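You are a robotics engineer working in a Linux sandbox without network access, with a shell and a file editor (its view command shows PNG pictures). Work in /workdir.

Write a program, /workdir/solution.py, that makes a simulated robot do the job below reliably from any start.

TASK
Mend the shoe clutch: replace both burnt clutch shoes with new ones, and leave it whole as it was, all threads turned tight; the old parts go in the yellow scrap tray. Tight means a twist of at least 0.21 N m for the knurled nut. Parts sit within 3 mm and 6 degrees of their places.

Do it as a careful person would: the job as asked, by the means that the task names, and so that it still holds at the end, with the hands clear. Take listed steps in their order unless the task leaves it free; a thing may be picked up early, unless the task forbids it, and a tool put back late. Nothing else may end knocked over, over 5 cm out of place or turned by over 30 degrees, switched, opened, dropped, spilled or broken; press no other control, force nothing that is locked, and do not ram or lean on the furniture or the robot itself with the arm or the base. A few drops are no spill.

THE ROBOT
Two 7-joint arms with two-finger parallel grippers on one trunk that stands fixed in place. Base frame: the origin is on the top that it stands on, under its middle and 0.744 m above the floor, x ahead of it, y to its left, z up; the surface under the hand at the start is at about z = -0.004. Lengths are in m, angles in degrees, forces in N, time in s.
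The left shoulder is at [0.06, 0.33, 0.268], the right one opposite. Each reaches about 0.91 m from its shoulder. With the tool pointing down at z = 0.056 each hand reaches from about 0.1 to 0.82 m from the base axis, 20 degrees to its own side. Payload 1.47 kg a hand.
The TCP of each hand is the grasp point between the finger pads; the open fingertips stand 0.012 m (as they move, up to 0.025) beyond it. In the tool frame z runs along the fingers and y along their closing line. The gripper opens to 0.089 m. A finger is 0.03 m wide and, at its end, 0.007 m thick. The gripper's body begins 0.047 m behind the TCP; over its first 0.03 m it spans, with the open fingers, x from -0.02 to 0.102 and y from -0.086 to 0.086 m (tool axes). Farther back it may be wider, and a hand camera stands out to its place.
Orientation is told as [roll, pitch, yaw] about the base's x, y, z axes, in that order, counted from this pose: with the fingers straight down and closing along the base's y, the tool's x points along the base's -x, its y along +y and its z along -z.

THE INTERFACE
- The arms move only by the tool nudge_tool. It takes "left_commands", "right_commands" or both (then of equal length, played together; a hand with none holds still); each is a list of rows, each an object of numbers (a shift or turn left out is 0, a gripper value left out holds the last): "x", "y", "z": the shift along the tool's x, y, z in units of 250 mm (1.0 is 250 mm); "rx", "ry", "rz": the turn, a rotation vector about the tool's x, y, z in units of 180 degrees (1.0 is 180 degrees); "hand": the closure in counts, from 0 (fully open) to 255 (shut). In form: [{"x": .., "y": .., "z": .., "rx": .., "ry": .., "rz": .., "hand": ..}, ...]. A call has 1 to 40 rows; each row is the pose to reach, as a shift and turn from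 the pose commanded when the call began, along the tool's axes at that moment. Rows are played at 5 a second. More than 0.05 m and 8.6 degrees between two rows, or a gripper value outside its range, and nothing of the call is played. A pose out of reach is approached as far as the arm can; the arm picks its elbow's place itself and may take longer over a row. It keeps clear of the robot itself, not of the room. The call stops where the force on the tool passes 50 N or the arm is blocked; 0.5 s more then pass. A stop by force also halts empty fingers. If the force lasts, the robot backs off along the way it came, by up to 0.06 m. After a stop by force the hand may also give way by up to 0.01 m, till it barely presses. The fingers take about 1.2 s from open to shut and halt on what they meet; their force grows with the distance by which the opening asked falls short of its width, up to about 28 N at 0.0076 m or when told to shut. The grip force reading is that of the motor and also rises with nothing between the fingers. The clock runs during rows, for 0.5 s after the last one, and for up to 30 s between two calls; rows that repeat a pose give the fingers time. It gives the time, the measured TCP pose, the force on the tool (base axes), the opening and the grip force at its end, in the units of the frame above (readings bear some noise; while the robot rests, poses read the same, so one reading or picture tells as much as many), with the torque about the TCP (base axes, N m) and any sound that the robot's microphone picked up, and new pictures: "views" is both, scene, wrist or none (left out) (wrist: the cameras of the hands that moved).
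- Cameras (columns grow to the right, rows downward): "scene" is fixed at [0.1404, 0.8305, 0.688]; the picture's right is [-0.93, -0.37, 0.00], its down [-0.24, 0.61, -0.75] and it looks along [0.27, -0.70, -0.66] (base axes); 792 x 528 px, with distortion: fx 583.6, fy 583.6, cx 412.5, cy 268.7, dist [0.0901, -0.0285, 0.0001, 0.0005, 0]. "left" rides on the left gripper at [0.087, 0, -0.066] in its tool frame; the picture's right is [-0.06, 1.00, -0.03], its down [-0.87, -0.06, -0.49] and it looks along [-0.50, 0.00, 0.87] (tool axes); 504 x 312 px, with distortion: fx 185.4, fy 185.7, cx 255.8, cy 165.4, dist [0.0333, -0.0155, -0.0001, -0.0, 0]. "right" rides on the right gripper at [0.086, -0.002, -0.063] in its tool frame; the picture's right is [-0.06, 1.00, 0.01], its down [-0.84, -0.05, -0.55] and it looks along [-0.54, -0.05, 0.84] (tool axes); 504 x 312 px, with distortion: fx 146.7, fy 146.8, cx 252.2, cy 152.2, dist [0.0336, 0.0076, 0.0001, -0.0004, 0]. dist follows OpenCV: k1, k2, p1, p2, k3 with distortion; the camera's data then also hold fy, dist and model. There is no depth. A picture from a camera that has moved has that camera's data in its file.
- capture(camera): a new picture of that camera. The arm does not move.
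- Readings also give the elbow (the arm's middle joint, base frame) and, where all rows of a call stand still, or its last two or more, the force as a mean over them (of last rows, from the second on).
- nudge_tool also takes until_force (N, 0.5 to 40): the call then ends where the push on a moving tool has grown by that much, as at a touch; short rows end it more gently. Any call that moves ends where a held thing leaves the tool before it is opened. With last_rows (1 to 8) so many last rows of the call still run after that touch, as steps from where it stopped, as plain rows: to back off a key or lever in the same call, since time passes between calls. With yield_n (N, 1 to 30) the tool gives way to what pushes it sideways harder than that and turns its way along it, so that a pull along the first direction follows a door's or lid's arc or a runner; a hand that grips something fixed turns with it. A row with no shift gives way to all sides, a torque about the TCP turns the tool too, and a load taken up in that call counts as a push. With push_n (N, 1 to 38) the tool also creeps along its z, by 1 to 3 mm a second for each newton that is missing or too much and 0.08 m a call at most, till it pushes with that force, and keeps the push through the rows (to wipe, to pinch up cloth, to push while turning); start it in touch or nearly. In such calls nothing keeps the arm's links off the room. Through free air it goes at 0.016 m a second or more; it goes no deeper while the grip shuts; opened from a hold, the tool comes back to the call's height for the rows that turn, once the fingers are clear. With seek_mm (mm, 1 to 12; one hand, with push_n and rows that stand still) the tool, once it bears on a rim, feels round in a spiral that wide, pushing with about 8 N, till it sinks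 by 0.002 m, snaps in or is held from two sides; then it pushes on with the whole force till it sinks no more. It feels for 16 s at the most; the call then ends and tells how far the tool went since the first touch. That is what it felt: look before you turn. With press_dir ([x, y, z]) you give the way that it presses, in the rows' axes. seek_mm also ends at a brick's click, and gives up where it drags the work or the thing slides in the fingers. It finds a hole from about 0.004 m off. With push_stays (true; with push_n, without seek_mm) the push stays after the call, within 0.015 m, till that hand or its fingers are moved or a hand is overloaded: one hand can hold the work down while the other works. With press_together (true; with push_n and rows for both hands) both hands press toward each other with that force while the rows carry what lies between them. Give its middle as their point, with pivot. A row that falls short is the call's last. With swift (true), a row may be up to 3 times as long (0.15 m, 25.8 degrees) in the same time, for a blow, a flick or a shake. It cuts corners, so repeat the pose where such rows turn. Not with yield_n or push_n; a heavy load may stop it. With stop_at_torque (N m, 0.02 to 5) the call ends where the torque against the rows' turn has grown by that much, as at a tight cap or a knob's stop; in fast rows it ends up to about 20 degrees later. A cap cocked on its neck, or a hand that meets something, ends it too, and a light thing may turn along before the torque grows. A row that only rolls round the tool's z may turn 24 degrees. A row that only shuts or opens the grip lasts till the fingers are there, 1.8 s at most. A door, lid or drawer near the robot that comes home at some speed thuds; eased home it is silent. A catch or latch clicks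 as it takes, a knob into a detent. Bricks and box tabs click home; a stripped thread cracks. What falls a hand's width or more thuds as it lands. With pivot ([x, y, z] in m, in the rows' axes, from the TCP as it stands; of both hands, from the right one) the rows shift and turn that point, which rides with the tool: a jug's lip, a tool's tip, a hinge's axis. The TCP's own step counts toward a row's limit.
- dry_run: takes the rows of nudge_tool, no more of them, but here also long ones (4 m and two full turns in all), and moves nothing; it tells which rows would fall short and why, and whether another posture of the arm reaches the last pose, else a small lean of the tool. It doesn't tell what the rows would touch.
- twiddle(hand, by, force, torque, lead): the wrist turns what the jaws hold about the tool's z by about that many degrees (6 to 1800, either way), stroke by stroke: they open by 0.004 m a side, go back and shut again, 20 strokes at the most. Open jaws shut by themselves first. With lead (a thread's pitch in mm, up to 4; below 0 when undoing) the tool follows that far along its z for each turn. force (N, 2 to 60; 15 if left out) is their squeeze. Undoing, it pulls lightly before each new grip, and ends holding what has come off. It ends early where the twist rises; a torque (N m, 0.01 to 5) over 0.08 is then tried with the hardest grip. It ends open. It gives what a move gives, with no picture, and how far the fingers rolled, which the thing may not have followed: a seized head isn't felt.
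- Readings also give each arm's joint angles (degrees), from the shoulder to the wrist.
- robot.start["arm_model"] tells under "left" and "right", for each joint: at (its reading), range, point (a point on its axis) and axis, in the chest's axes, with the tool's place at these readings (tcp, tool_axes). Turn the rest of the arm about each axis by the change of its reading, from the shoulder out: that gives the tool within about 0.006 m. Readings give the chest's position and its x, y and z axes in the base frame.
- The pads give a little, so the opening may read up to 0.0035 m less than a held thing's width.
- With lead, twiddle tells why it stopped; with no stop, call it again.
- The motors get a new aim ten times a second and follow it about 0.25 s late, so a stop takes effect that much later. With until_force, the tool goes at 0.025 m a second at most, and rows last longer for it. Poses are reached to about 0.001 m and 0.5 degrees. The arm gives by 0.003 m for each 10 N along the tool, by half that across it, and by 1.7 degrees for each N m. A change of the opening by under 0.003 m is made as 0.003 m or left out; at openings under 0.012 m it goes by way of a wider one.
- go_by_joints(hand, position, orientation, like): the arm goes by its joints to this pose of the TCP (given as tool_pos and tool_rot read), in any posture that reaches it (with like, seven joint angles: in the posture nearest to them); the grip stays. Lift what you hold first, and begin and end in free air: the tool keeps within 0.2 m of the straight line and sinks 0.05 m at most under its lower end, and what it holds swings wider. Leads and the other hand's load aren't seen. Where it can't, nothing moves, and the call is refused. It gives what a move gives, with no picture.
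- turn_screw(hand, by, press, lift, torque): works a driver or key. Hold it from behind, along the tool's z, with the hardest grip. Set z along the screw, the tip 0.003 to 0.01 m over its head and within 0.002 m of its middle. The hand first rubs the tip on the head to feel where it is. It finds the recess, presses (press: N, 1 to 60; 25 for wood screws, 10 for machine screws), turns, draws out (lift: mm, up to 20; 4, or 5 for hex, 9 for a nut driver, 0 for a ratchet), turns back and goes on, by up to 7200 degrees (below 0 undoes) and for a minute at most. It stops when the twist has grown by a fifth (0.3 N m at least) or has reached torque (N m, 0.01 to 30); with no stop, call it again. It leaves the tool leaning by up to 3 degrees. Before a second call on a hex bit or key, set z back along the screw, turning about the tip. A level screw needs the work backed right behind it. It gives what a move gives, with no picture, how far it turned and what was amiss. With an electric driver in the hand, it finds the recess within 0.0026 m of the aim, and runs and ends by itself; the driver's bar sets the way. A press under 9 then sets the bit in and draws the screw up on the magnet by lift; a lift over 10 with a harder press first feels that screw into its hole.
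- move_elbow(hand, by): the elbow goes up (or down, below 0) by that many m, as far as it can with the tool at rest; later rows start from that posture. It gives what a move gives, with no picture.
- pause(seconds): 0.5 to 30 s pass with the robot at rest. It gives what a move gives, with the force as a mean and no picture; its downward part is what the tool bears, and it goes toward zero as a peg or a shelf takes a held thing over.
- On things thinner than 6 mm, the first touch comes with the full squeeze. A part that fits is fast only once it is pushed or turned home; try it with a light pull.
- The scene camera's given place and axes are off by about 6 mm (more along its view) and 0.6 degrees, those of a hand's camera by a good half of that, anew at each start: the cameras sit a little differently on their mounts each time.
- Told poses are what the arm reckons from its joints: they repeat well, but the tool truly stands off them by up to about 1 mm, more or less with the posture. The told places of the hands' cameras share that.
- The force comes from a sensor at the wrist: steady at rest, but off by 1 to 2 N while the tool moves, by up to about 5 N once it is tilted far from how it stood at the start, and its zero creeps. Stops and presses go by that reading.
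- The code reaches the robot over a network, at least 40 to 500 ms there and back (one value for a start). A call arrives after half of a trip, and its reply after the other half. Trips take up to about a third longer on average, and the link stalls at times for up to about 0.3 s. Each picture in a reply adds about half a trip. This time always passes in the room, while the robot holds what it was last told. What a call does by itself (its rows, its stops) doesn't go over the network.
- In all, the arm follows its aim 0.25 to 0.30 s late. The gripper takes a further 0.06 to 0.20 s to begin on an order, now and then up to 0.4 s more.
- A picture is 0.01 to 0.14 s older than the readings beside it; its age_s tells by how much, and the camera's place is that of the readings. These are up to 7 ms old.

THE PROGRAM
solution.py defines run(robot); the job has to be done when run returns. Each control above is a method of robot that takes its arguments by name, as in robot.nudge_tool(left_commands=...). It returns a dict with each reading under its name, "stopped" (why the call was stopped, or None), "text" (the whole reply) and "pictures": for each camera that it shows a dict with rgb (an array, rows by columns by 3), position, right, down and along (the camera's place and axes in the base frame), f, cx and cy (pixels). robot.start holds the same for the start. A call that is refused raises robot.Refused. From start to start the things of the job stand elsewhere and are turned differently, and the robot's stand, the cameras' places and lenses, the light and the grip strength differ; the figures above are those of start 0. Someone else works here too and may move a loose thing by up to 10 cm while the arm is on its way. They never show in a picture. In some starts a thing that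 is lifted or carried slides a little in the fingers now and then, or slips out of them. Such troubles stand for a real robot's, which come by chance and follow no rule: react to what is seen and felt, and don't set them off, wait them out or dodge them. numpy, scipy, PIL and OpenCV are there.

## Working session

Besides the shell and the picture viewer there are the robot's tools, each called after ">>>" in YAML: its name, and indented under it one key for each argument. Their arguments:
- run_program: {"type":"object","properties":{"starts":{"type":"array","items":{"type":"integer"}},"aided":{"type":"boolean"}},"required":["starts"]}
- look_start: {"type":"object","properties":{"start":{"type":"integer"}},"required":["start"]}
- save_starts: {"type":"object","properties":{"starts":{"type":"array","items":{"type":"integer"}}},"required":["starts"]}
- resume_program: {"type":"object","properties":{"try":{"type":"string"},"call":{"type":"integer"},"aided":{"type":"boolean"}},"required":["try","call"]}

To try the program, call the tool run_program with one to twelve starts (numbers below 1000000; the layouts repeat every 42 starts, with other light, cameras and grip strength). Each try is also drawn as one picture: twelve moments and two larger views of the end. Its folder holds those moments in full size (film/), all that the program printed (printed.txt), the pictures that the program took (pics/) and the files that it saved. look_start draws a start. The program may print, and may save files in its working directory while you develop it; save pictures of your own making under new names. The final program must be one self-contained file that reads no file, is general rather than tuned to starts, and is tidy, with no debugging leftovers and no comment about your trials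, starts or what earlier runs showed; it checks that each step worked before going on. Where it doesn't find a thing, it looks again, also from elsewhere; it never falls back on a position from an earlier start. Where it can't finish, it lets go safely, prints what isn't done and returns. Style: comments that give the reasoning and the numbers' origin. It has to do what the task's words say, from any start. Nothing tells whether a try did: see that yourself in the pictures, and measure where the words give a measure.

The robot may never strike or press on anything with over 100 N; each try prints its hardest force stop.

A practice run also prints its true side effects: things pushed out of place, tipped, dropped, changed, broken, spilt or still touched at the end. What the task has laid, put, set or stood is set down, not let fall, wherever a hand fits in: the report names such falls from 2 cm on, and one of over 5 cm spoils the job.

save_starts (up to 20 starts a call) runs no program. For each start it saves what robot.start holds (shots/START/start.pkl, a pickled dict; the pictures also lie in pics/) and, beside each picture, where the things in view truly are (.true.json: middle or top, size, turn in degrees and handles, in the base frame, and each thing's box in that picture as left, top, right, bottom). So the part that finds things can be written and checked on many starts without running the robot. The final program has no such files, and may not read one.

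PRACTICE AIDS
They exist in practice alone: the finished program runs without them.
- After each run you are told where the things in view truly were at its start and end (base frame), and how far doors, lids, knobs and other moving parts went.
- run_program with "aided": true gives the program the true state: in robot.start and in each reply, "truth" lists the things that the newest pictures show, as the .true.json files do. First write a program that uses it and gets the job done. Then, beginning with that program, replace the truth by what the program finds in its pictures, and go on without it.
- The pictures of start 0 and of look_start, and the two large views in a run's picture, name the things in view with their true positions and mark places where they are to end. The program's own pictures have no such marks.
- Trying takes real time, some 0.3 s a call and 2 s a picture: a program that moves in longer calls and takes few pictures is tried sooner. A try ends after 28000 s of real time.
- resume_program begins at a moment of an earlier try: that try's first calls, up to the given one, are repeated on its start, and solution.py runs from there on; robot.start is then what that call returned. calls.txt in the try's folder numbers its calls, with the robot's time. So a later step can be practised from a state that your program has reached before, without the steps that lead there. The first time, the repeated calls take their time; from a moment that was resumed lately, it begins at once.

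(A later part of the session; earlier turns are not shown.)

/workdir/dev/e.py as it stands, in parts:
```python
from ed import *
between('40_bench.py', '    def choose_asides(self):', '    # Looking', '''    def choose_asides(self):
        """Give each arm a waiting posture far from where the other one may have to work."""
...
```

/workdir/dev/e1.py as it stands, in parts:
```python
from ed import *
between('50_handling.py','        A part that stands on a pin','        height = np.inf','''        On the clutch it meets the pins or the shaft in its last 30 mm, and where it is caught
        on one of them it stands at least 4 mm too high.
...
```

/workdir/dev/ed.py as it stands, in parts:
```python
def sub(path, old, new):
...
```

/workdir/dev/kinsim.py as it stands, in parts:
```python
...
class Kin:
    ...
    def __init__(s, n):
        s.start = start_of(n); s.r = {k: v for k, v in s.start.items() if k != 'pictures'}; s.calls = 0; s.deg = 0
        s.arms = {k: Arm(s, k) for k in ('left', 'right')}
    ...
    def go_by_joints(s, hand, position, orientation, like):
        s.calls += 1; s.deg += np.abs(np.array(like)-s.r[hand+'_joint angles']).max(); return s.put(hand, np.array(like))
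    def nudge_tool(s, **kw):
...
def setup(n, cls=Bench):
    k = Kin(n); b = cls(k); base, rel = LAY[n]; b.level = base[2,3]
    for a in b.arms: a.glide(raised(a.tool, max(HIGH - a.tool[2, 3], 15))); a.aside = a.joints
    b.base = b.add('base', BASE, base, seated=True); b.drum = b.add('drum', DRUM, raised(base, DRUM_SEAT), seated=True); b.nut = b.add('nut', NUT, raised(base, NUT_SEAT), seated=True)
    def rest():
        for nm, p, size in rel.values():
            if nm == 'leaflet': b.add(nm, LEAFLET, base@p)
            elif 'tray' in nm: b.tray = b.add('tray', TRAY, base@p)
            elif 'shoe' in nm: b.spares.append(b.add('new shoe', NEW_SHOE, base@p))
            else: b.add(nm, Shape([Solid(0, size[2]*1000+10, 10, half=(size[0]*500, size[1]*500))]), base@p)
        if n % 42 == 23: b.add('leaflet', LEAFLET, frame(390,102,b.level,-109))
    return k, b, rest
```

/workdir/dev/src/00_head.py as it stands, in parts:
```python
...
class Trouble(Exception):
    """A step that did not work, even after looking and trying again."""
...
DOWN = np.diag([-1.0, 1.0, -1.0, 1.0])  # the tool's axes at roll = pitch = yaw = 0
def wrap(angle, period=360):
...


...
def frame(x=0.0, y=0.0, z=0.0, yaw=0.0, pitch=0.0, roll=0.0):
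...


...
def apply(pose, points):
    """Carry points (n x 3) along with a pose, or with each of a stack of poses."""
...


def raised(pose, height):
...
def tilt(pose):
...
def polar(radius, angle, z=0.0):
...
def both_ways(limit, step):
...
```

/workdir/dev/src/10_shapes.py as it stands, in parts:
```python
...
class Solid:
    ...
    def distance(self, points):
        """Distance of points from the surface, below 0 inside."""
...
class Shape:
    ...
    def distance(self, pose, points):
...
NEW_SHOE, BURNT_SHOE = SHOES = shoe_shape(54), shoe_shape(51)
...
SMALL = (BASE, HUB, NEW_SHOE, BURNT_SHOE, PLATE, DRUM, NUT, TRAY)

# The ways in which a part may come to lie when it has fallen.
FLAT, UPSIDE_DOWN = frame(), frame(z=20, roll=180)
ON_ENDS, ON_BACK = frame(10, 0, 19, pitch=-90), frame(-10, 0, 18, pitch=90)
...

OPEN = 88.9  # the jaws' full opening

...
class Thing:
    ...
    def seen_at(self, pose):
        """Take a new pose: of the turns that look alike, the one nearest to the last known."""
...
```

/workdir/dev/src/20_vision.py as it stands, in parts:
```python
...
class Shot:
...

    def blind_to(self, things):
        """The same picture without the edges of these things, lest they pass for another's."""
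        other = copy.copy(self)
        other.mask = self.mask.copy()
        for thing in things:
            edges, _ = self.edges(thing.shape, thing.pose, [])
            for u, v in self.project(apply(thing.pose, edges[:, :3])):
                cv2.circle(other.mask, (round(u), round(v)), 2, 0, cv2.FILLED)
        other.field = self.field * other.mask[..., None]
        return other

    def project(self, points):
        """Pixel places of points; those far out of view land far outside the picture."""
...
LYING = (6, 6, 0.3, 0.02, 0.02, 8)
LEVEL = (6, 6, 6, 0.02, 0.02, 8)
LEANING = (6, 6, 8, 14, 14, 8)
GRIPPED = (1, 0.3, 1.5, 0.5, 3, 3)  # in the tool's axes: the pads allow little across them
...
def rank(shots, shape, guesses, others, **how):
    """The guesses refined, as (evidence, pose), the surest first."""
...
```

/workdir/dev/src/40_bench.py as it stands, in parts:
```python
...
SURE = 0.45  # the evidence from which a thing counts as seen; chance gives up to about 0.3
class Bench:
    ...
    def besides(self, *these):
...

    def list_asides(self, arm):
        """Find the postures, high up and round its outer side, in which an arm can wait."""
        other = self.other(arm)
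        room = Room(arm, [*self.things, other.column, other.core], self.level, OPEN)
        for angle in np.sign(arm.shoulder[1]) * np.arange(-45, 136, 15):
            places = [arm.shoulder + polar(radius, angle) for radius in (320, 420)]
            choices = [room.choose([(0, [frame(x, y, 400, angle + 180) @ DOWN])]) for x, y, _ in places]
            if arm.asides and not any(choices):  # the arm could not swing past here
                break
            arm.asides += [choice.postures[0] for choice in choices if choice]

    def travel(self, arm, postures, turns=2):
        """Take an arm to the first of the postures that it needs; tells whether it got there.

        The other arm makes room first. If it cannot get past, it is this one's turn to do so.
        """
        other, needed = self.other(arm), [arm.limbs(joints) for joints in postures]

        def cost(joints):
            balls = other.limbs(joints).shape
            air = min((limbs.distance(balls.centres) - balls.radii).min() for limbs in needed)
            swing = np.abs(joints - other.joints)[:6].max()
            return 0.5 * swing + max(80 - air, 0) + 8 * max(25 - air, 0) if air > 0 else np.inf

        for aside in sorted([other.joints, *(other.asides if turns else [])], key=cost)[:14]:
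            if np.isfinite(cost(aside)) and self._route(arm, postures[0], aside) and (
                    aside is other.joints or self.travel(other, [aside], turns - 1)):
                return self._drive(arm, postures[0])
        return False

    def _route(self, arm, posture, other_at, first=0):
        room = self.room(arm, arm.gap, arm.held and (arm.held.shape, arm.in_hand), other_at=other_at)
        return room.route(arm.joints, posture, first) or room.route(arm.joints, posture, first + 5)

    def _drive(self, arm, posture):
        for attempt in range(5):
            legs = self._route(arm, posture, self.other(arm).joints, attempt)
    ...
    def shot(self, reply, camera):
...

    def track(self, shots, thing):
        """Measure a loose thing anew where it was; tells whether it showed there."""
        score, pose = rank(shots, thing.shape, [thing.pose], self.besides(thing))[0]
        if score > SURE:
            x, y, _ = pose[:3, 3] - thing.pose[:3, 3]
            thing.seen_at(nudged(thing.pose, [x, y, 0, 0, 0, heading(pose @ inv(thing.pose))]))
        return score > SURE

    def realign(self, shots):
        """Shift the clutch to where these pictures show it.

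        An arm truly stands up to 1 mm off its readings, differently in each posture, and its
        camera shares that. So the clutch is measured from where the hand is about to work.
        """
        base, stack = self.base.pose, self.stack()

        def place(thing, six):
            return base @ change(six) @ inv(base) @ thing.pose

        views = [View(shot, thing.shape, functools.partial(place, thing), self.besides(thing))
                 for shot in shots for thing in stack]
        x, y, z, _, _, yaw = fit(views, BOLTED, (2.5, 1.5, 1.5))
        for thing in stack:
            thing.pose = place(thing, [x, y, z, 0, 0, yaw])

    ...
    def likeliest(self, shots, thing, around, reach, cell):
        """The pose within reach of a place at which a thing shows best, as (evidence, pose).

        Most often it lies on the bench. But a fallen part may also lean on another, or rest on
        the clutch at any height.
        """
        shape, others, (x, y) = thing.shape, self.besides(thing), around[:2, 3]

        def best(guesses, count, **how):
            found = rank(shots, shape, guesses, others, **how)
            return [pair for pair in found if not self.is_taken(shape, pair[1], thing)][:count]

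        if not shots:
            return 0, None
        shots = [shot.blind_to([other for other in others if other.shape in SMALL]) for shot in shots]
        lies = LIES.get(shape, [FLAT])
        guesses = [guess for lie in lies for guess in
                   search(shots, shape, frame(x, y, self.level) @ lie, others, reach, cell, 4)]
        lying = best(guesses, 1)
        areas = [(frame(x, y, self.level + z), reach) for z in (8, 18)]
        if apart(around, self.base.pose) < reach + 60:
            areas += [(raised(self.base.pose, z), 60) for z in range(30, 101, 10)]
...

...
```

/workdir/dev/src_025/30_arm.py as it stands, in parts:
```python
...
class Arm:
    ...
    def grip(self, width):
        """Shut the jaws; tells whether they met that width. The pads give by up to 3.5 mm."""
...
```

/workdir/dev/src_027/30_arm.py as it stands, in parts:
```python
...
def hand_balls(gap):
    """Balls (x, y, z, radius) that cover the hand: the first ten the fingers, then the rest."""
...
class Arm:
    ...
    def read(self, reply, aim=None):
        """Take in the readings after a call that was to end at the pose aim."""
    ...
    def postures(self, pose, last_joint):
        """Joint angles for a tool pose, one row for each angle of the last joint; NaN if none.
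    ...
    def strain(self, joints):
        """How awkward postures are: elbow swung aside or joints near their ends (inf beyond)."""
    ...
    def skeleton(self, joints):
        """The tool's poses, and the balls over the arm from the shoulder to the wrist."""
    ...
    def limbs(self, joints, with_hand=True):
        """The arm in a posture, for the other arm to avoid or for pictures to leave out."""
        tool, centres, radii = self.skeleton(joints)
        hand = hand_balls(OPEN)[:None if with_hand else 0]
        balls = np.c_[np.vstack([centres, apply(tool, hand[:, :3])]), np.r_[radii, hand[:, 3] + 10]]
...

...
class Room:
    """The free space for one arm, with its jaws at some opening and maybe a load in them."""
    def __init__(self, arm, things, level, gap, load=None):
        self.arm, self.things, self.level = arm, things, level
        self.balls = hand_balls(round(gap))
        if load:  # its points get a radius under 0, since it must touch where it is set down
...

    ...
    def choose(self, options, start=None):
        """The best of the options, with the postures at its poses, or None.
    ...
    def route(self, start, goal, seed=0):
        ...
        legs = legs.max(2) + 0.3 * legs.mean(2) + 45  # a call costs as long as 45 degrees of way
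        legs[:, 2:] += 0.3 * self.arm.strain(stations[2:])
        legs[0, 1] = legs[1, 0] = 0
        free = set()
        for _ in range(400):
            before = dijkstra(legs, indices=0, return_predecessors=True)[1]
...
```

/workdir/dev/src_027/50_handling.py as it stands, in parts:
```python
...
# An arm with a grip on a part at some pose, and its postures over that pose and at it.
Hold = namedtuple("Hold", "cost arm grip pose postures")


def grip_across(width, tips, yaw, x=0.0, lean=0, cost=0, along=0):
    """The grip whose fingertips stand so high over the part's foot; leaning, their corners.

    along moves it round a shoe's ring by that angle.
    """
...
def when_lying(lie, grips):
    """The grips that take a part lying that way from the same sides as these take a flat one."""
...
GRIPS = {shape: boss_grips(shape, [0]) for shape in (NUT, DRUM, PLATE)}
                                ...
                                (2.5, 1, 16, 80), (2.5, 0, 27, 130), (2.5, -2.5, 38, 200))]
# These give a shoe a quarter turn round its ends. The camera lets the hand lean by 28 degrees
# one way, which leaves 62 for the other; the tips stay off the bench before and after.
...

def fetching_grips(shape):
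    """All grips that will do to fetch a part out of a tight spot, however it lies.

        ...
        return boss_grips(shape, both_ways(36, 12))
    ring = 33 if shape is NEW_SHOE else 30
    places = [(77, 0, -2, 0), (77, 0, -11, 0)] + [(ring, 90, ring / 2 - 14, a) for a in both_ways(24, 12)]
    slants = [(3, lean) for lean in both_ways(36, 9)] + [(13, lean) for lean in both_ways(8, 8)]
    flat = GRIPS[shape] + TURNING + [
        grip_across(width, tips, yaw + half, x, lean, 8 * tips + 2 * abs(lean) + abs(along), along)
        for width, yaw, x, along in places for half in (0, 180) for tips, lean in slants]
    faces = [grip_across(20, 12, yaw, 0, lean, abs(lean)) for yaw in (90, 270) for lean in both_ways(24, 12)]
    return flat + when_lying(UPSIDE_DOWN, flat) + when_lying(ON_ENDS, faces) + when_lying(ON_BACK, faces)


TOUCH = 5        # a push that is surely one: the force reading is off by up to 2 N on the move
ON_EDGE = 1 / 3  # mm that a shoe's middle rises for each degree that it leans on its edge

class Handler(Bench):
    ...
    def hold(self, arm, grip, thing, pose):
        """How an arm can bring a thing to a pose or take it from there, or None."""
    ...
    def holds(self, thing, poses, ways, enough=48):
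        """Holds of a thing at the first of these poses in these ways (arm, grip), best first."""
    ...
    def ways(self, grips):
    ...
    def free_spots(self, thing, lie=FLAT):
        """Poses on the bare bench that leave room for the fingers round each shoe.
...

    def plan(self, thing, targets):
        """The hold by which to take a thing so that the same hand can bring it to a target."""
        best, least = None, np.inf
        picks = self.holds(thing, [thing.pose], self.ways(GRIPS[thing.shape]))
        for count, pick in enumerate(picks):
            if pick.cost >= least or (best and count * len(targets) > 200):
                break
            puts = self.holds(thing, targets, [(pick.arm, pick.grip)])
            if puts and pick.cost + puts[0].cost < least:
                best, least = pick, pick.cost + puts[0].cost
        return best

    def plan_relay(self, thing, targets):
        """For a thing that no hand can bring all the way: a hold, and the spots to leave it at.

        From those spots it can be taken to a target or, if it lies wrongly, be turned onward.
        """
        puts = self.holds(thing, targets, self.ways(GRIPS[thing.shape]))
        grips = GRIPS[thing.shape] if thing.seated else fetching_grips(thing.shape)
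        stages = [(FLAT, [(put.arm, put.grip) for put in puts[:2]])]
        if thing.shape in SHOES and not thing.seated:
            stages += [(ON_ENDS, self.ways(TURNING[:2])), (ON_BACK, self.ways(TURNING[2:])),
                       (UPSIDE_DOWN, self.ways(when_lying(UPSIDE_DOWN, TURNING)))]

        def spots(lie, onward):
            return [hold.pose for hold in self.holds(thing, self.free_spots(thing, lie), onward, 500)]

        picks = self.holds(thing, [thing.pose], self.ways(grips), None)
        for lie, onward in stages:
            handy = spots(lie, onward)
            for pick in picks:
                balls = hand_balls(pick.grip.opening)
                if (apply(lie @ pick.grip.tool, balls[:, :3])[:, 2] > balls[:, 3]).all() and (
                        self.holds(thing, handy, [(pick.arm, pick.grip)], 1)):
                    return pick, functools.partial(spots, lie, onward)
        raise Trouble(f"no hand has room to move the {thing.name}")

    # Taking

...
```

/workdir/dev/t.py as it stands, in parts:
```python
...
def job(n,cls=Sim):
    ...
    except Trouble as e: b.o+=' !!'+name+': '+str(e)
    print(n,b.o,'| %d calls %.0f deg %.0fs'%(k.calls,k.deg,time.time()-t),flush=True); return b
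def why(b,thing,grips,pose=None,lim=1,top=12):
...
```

View /workdir/dev/s1.png

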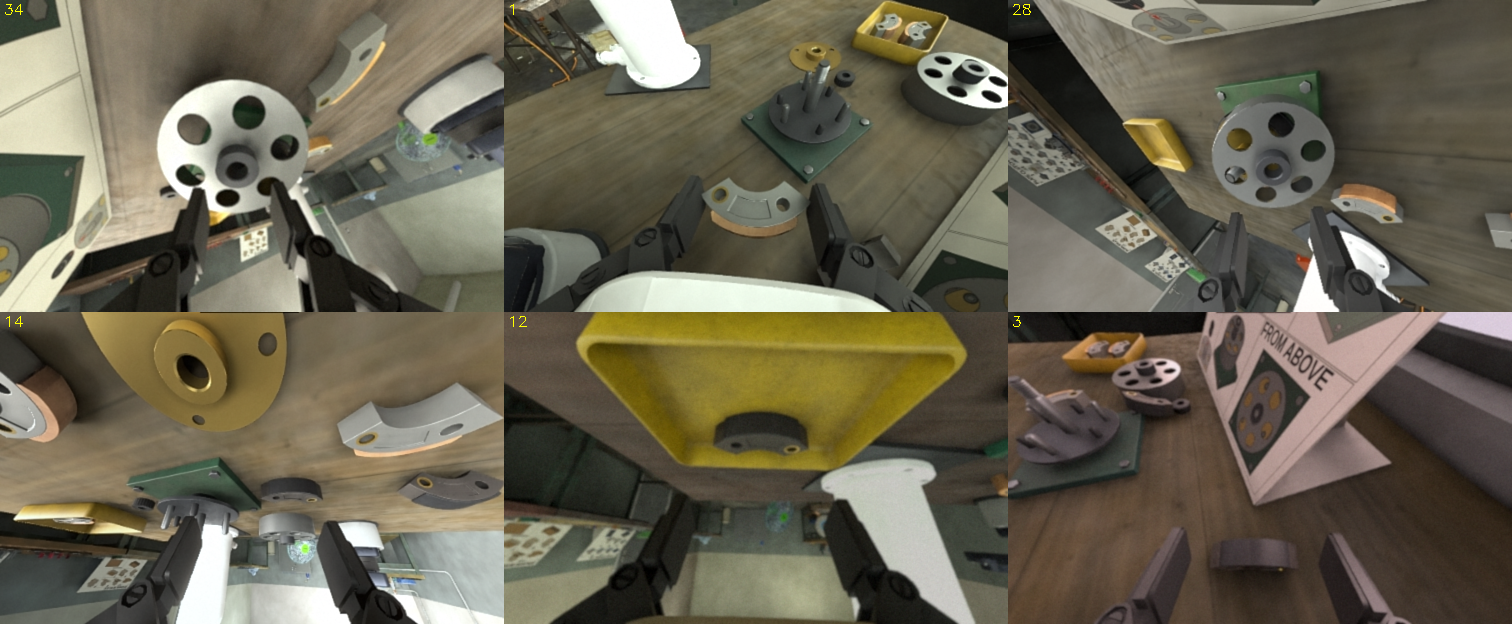

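```bash
cd /workdir/dev && python3 - <<'E'
from ed import *
between('10_shapes.py', "# The ways in which a part may come to lie", "OPEN = 88.9", '''# The ways in which a shoe may come to lie when it has fallen. Stood on the edge of its back, it
# topples onto its foot from 62 degrees down.
LIES = FLAT, UPSIDE_DOWN, ON_BACK = frame(), frame(z=20, roll=180), frame(-10, 0, 18, pitch=90)
TOPPLING = frame(x=19, pitch=50) @ frame(x=-19)

''')
sub('20_vision.py', '''    def blind_to(self, things):
        """The same picture without the edges of these things, lest they pass for another's."""
        other = copy.copy(self)
        other.mask = self.mask.copy()
        for thing in things:
            edges, _ = self.edges(thing.shape, thing.pose, [])
            for u, v in self.project(apply(thing.pose, edges[:, :3])):
                cv2.circle(other.mask, (round(u), round(v)), 2, 0, cv2.FILLED)
        other.field = self.field * other.mask[..., None]
        return other
''', '''    def blind_to_shoes(self, things):
        """The same picture without the shoes among these things, lest one pass for another."""
        blind = copy.copy(self)
        blind.mask = self.mask.copy()
        for shoe in (thing for thing in things if thing.shape in SHOES):
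            edges, _ = self.edges(shoe.shape, shoe.pose, things)
            for u, v in self.project(apply(shoe.pose, edges[:, :3])):
                cv2.circle(blind.mask, (round(u), round(v)), 2, 0, cv2.FILLED)
        blind.field = self.field * blind.mask[..., None]
        return blind
''')
sub('20_vision.py', "LEVEL = (6, 6, 6, 0.02, 0.02, 8)\n", "ROCKING = (6, 6, 0.3, 8, 8, 8)\nLEVEL = (6, 6, 6, 0.02, 0.02, 8)\n")
sub('40_bench.py', '''        shots = [shot.blind_to([other for other in others if other.shape in SMALL]) for shot in shots]
        lies = LIES.get(shape, [FLAT])
''', '''        shots = [shot.blind_to_shoes(others) for shot in shots]
        lies = LIES if shape in SHOES else [FLAT]
''')
between('40_bench.py', "    def list_asides(", "    def _route(", '''    def list_asides(self, arm):
        """Find the postures, high up and round its outer side, in which an arm can wait."""
        other = self.other(arm)
        room = Room(arm, [*self.things, other.column, other.core], self.level, OPEN)
        for angle in np.sign(arm.shoulder[1]) * np.arange(-45, 136, 15):
            places = [arm.shoulder + polar(radius, angle) for radius in (320, 400, 480)]
            choices = [room.choose([(0, [frame(x, y, 400, angle + 180) @ DOWN])]) for x, y, _ in places]
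            if arm.asides and not any(choices):  # the arm could not swing past here
                break
            arm.asides += [choice.postures[0] for choice in choices if choice]

    def travel(self, arm, postures, turns=2):
        """Take an arm to the first of the postures that it will need; tells whether it got there.

        The other arm makes room first. If it cannot get past, it is this one's turn to do so,
        unless it carries something.
        """
        other, turns = self.other(arm), min(turns, 1) if arm.held else turns
        needed = [arm.limbs(joints) for joints in postures]
        way = [arm.limbs(joints) for joints in np.linspace(arm.joints, postures[0], 7)[1:-1]]

        def cost(joints):
            balls = other.limbs(joints).shape
            there, between = ([(limbs.distance(balls.centres) - balls.radii).min() for limbs in stretch]
                              for stretch in (needed, way))
            tight = np.clip([80 - min(there), 10 - min(there), 10 - min(between)], 0, [80, 40, 40])
            swing = np.abs(joints - other.joints)[:6].max()
            return 0.3 * swing + tight @ [1, 8, 4] if min(there[:2]) > -10 else np.inf

        for aside in sorted([other.joints, *(other.asides if turns else [])], key=cost)[:14]:
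            if np.isfinite(cost(aside)) and self._route(arm, postures[0], aside) and (
                    aside is other.joints or self.travel(other, [aside], turns - 1)):
                return self._drive(arm, postures[0])
        return False

''')
between('40_bench.py', "    def track(", "    def realign(", '''    def track(self, shots, thing):
        """Measure a loose thing anew where it was; tells whether it showed there."""
        spread = LYING if abs(wrap(tilt(thing.pose), 180)) < 2 else ROCKING
        score, pose = rank(shots, thing.shape, [thing.pose], self.besides(thing), spread=spread)[0]
        if score > SURE:
            thing.seen_at(raised(pose, (thing.pose - pose)[2, 3]))
        return score > SURE

''')
sub('30_arm.py', "hand = hand_balls(OPEN)[:None if with_hand else 0]", "hand = hand_balls(round(self.gap))[:None if with_hand else 0]")
sub('30_arm.py', '''        self.arm, self.things, self.level = arm, things, level
''', '''        self.arm, self.things, self.level, self.load = arm, things, level, load
''')
sub('30_arm.py', '''        legs[:, 2:] += 0.3 * self.arm.strain(stations[2:])
''', '''        legs[:, 2:] += 0.3 * self.arm.strain(stations[2:])
        if self.load:  # it is carried low, so as not to fall far if it slips
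            legs += self.arm.skeleton(stations)[0][:, 2, 3] - self.level
''')
between('50_handling.py', "# These give a shoe a quarter turn", "def fetching_grips", '''# The camera lets the hand lean by 27 degrees one way; with 63 the other way, that turns a shoe
# from upside down onto its back. There it is held by its faces, high enough to be toppled.
TURNING = when_lying(UPSIDE_DOWN, [grip_across(77, 2, 0, -3, -27)])
BY_FACES = when_lying(ON_BACK, [grip_across(20, 18, yaw, 0, lean, abs(lean))
                                for lean in (0, 10, -10) for yaw in (90, 270)])


''')
between('50_handling.py', "    ring = 33 if", "TOUCH = 5", '''    ring = 33 if shape is NEW_SHOE else 30
    places = [(77, 0, -2, 0), (77, 0, -11, 0)] + [(ring, 90, ring / 2 - 14, a) for a in both_ways(24, 12)]
    slants = [(3, lean) for lean in both_ways(36, 9)] + [(13, lean) for lean in both_ways(8, 8)]
    flat = list(GRIPS[shape])
    for (width, yaw, x, along), half, (tips, lean) in itertools.product(places, (0, 180), slants):
        cost = 8 * tips + abs(along) + abs(lean) * (2 if width > ring else 12)  # the ring may swing
        flat.append(grip_across(width, tips, yaw + half, x, lean, cost, along))
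    ends = [grip_across(77, 5, yaw, 0, lean, 100) for yaw in (0, 180) for lean in both_ways(24, 12)]
    return flat + when_lying(UPSIDE_DOWN, flat) + TURNING + BY_FACES + when_lying(ON_BACK, ends)


''')
between('50_handling.py', "    def plan(self", "    # Taking", '''    def plan(self, thing, targets):
        """The hold by which to take a thing so that the same hand can bring it to a target."""
        best, least = None, np.inf
        picks = self.holds(thing, [thing.pose], self.ways(GRIPS[thing.shape]))
        for count, pick in enumerate(picks):
            if pick.cost >= least or (best and count * len(targets) > 200):
                break
            puts = self.holds(thing, targets, [(pick.arm, pick.grip)])
            if puts and pick.cost + puts[0].cost < least:
                best, least = followed_by(pick, puts[0]), pick.cost + puts[0].cost
        return best

    def plan_relay(self, thing, targets):
        """For a thing that no hand can bring all the way: a hold, and the spots to leave it at.

        From those spots it can be taken to a target or, if it lies wrongly, be turned onward.
        """
        puts = self.holds(thing, targets, self.ways(GRIPS[thing.shape]))
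        stages = [(FLAT, [(put.arm, put.grip) for put in puts[:2]])]
        if tilt(thing.pose) > 45 and thing.shape in SHOES:
            stages = [(TOPPLING, self.ways(when_lying(TOPPLING, GRIPS[thing.shape][:1]))), *stages,
                      (ON_BACK, self.ways(BY_FACES[:1])), (UPSIDE_DOWN, self.ways(TURNING))]

        def spots(lie, onward):
            return [hold.pose for hold in self.holds(thing, self.free_spots(thing, lie), onward, 500)]

        grips = GRIPS[thing.shape] if thing.seated else fetching_grips(thing.shape)
        picks = self.holds(thing, [thing.pose], self.ways(grips), None)
        for lie, onward in stages:
            handy = spots(lie, onward)
            for pick in picks:
                balls = hand_balls(pick.grip.opening)
                if (apply(lie @ pick.grip.tool, balls[:, :3])[:, 2] > balls[:, 3]).all():
                    for put in self.holds(thing, handy, [(pick.arm, pick.grip)]):
                        return followed_by(pick, put), functools.partial(spots, lie, onward)
        raise Trouble(f"no hand has room to move the {thing.name}")

''')
sub('50_handling.py', '''Hold = namedtuple("Hold", "cost arm grip pose postures")
''', '''Hold = namedtuple("Hold", "cost arm grip pose postures")


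def followed_by(pick, put):
    """A hold with the next one's postures added, so that the other arm makes room just once."""
    return pick._replace(postures=np.vstack([pick.postures, put.postures]))
''')
E
python3 - <<'E'
import re
s=open('/workdir/dev/kinsim.py').read()
s=s.replace("s.calls += 1; s.deg +=","b = getattr(s,'b',None); a = b and b.arms[hand == 'right']\n        if a and a.held: s.high.append(a.skeleton(np.linspace(a.joints, like, 9))[0][:,2,3].max() - (a.tool - a.held.pose)[2,3] - b.level)\n        s.calls += 1; s.deg +=")
s=s.replace("s.calls = 0; s.deg = 0","s.calls = 0; s.deg = 0; s.high = [0]").replace("b = cls(k); ","b = k.b = cls(k); ")
open('/workdir/dev/kinsim.py','w').write(s)
s=open('/workdir/dev/t.py').read()
s=s.replace("'| %d calls %.0f deg %.0fs'%(k.calls,k.deg,time.time()-t)","'| %d calls %.0f deg %.0fs high %s'%(k.calls,k.deg,time.time()-t,[int(h) for h in sorted(k.high)[::-2] if h>150])")
open('/workdir/dev/t.py','w').write(s)
E
export OMP_NUM_THREADS=1 OPENBLAS_NUM_THREADS=1; (python3 t.py 4 27 33 6 18 21 > t0.txt 2>&1 & python3 t.py 17 31 35 37 12 10 > t1.txt 2>&1; wait); sort -n t0.txt t1.txt | cut -c1-220
```

```text
Still running in the background as job /tmp/bash_jobs.1000/79f9f3a4dd08 (pid 8213).
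```

```bash
cd /workdir; ls /tmp/bash_jobs.1000/79f9f3a4dd08; cat /tmp/bash_jobs.1000/79f9f3a4dd08/rc 2>/dev/null; cat dev/t0.txt dev/t1.txt; ps aux | grep python | head; wc -l dev/src/*
```

```text
pid
stderr
stdout
waiter
4 nR41N-175 >p dR4>p sR54>p bL210>T bL311>T nR47>C nR75>p nL268>C sR49>C dR4>C nR54>C nR63N175  | 54 calls 3548 deg 15s high []
27 nR45N-175 >p dR2>p sR50>p bL227>T bL224>T nR45>C nR64>C sR50>C dR4>C nR54>C nR45N175  | 60 calls 3319 deg 25s high []
17 nR43N-175 >p dR4>p sR52>p bL191>T bL235>T nR47>C nR129>p nR48>C sR44>C dR8>C nR54>C nR67N175  | 71 calls 3944 deg 55s high [214]
31 nR43N-175 >p dR2>p sR53>p bL199>T bL252>T nR43>C nR62>C sR73>C dR6>C nR53>C nR58N175  | 56 calls 3576 deg 16s high []
35 nR44N-175 >p dR3dR8>p sR45>p bL227>T bL222>T nL100>C nR78>C sR46>C dR5>C nR58>C nR61N175  | 68 calls 3816 deg 52s high []
37 nR44N-175 >p dR3>p sR49>p bL194>T bL228>T nR58>C nR50>C sR46sR48>C dR5>C nR54nR56>C nR49N175  | 68 calls 3737 deg 26s high []
12 nR44N-175 >p dR3>p sR46>p bL186>T bL251>T nR47>C nR63>C sR44>C dR2>C nR55>C nR77N175  | 51 calls 3050 deg 9s high []
10 nR63N-175 >p dR5>p sR46>p bL193>T bL139>T nR50>C nL47>C sR46>C dR7>C nR67>C nR61N175  | 69 calls 4231 deg 57s high []
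agent     8242  0.0  0.0   4320  2660 ?        S    05:54   0:00 grep python
  128 dev/src/00_head.py
  245 dev/src/10_shapes.py
  286 dev/src/20_vision.py
  335 dev/src/30_arm.py
  383 dev/src/40_bench.py
  359 dev/src/50_handling.py
  263 dev/src/60_job.py
 1999 total
```

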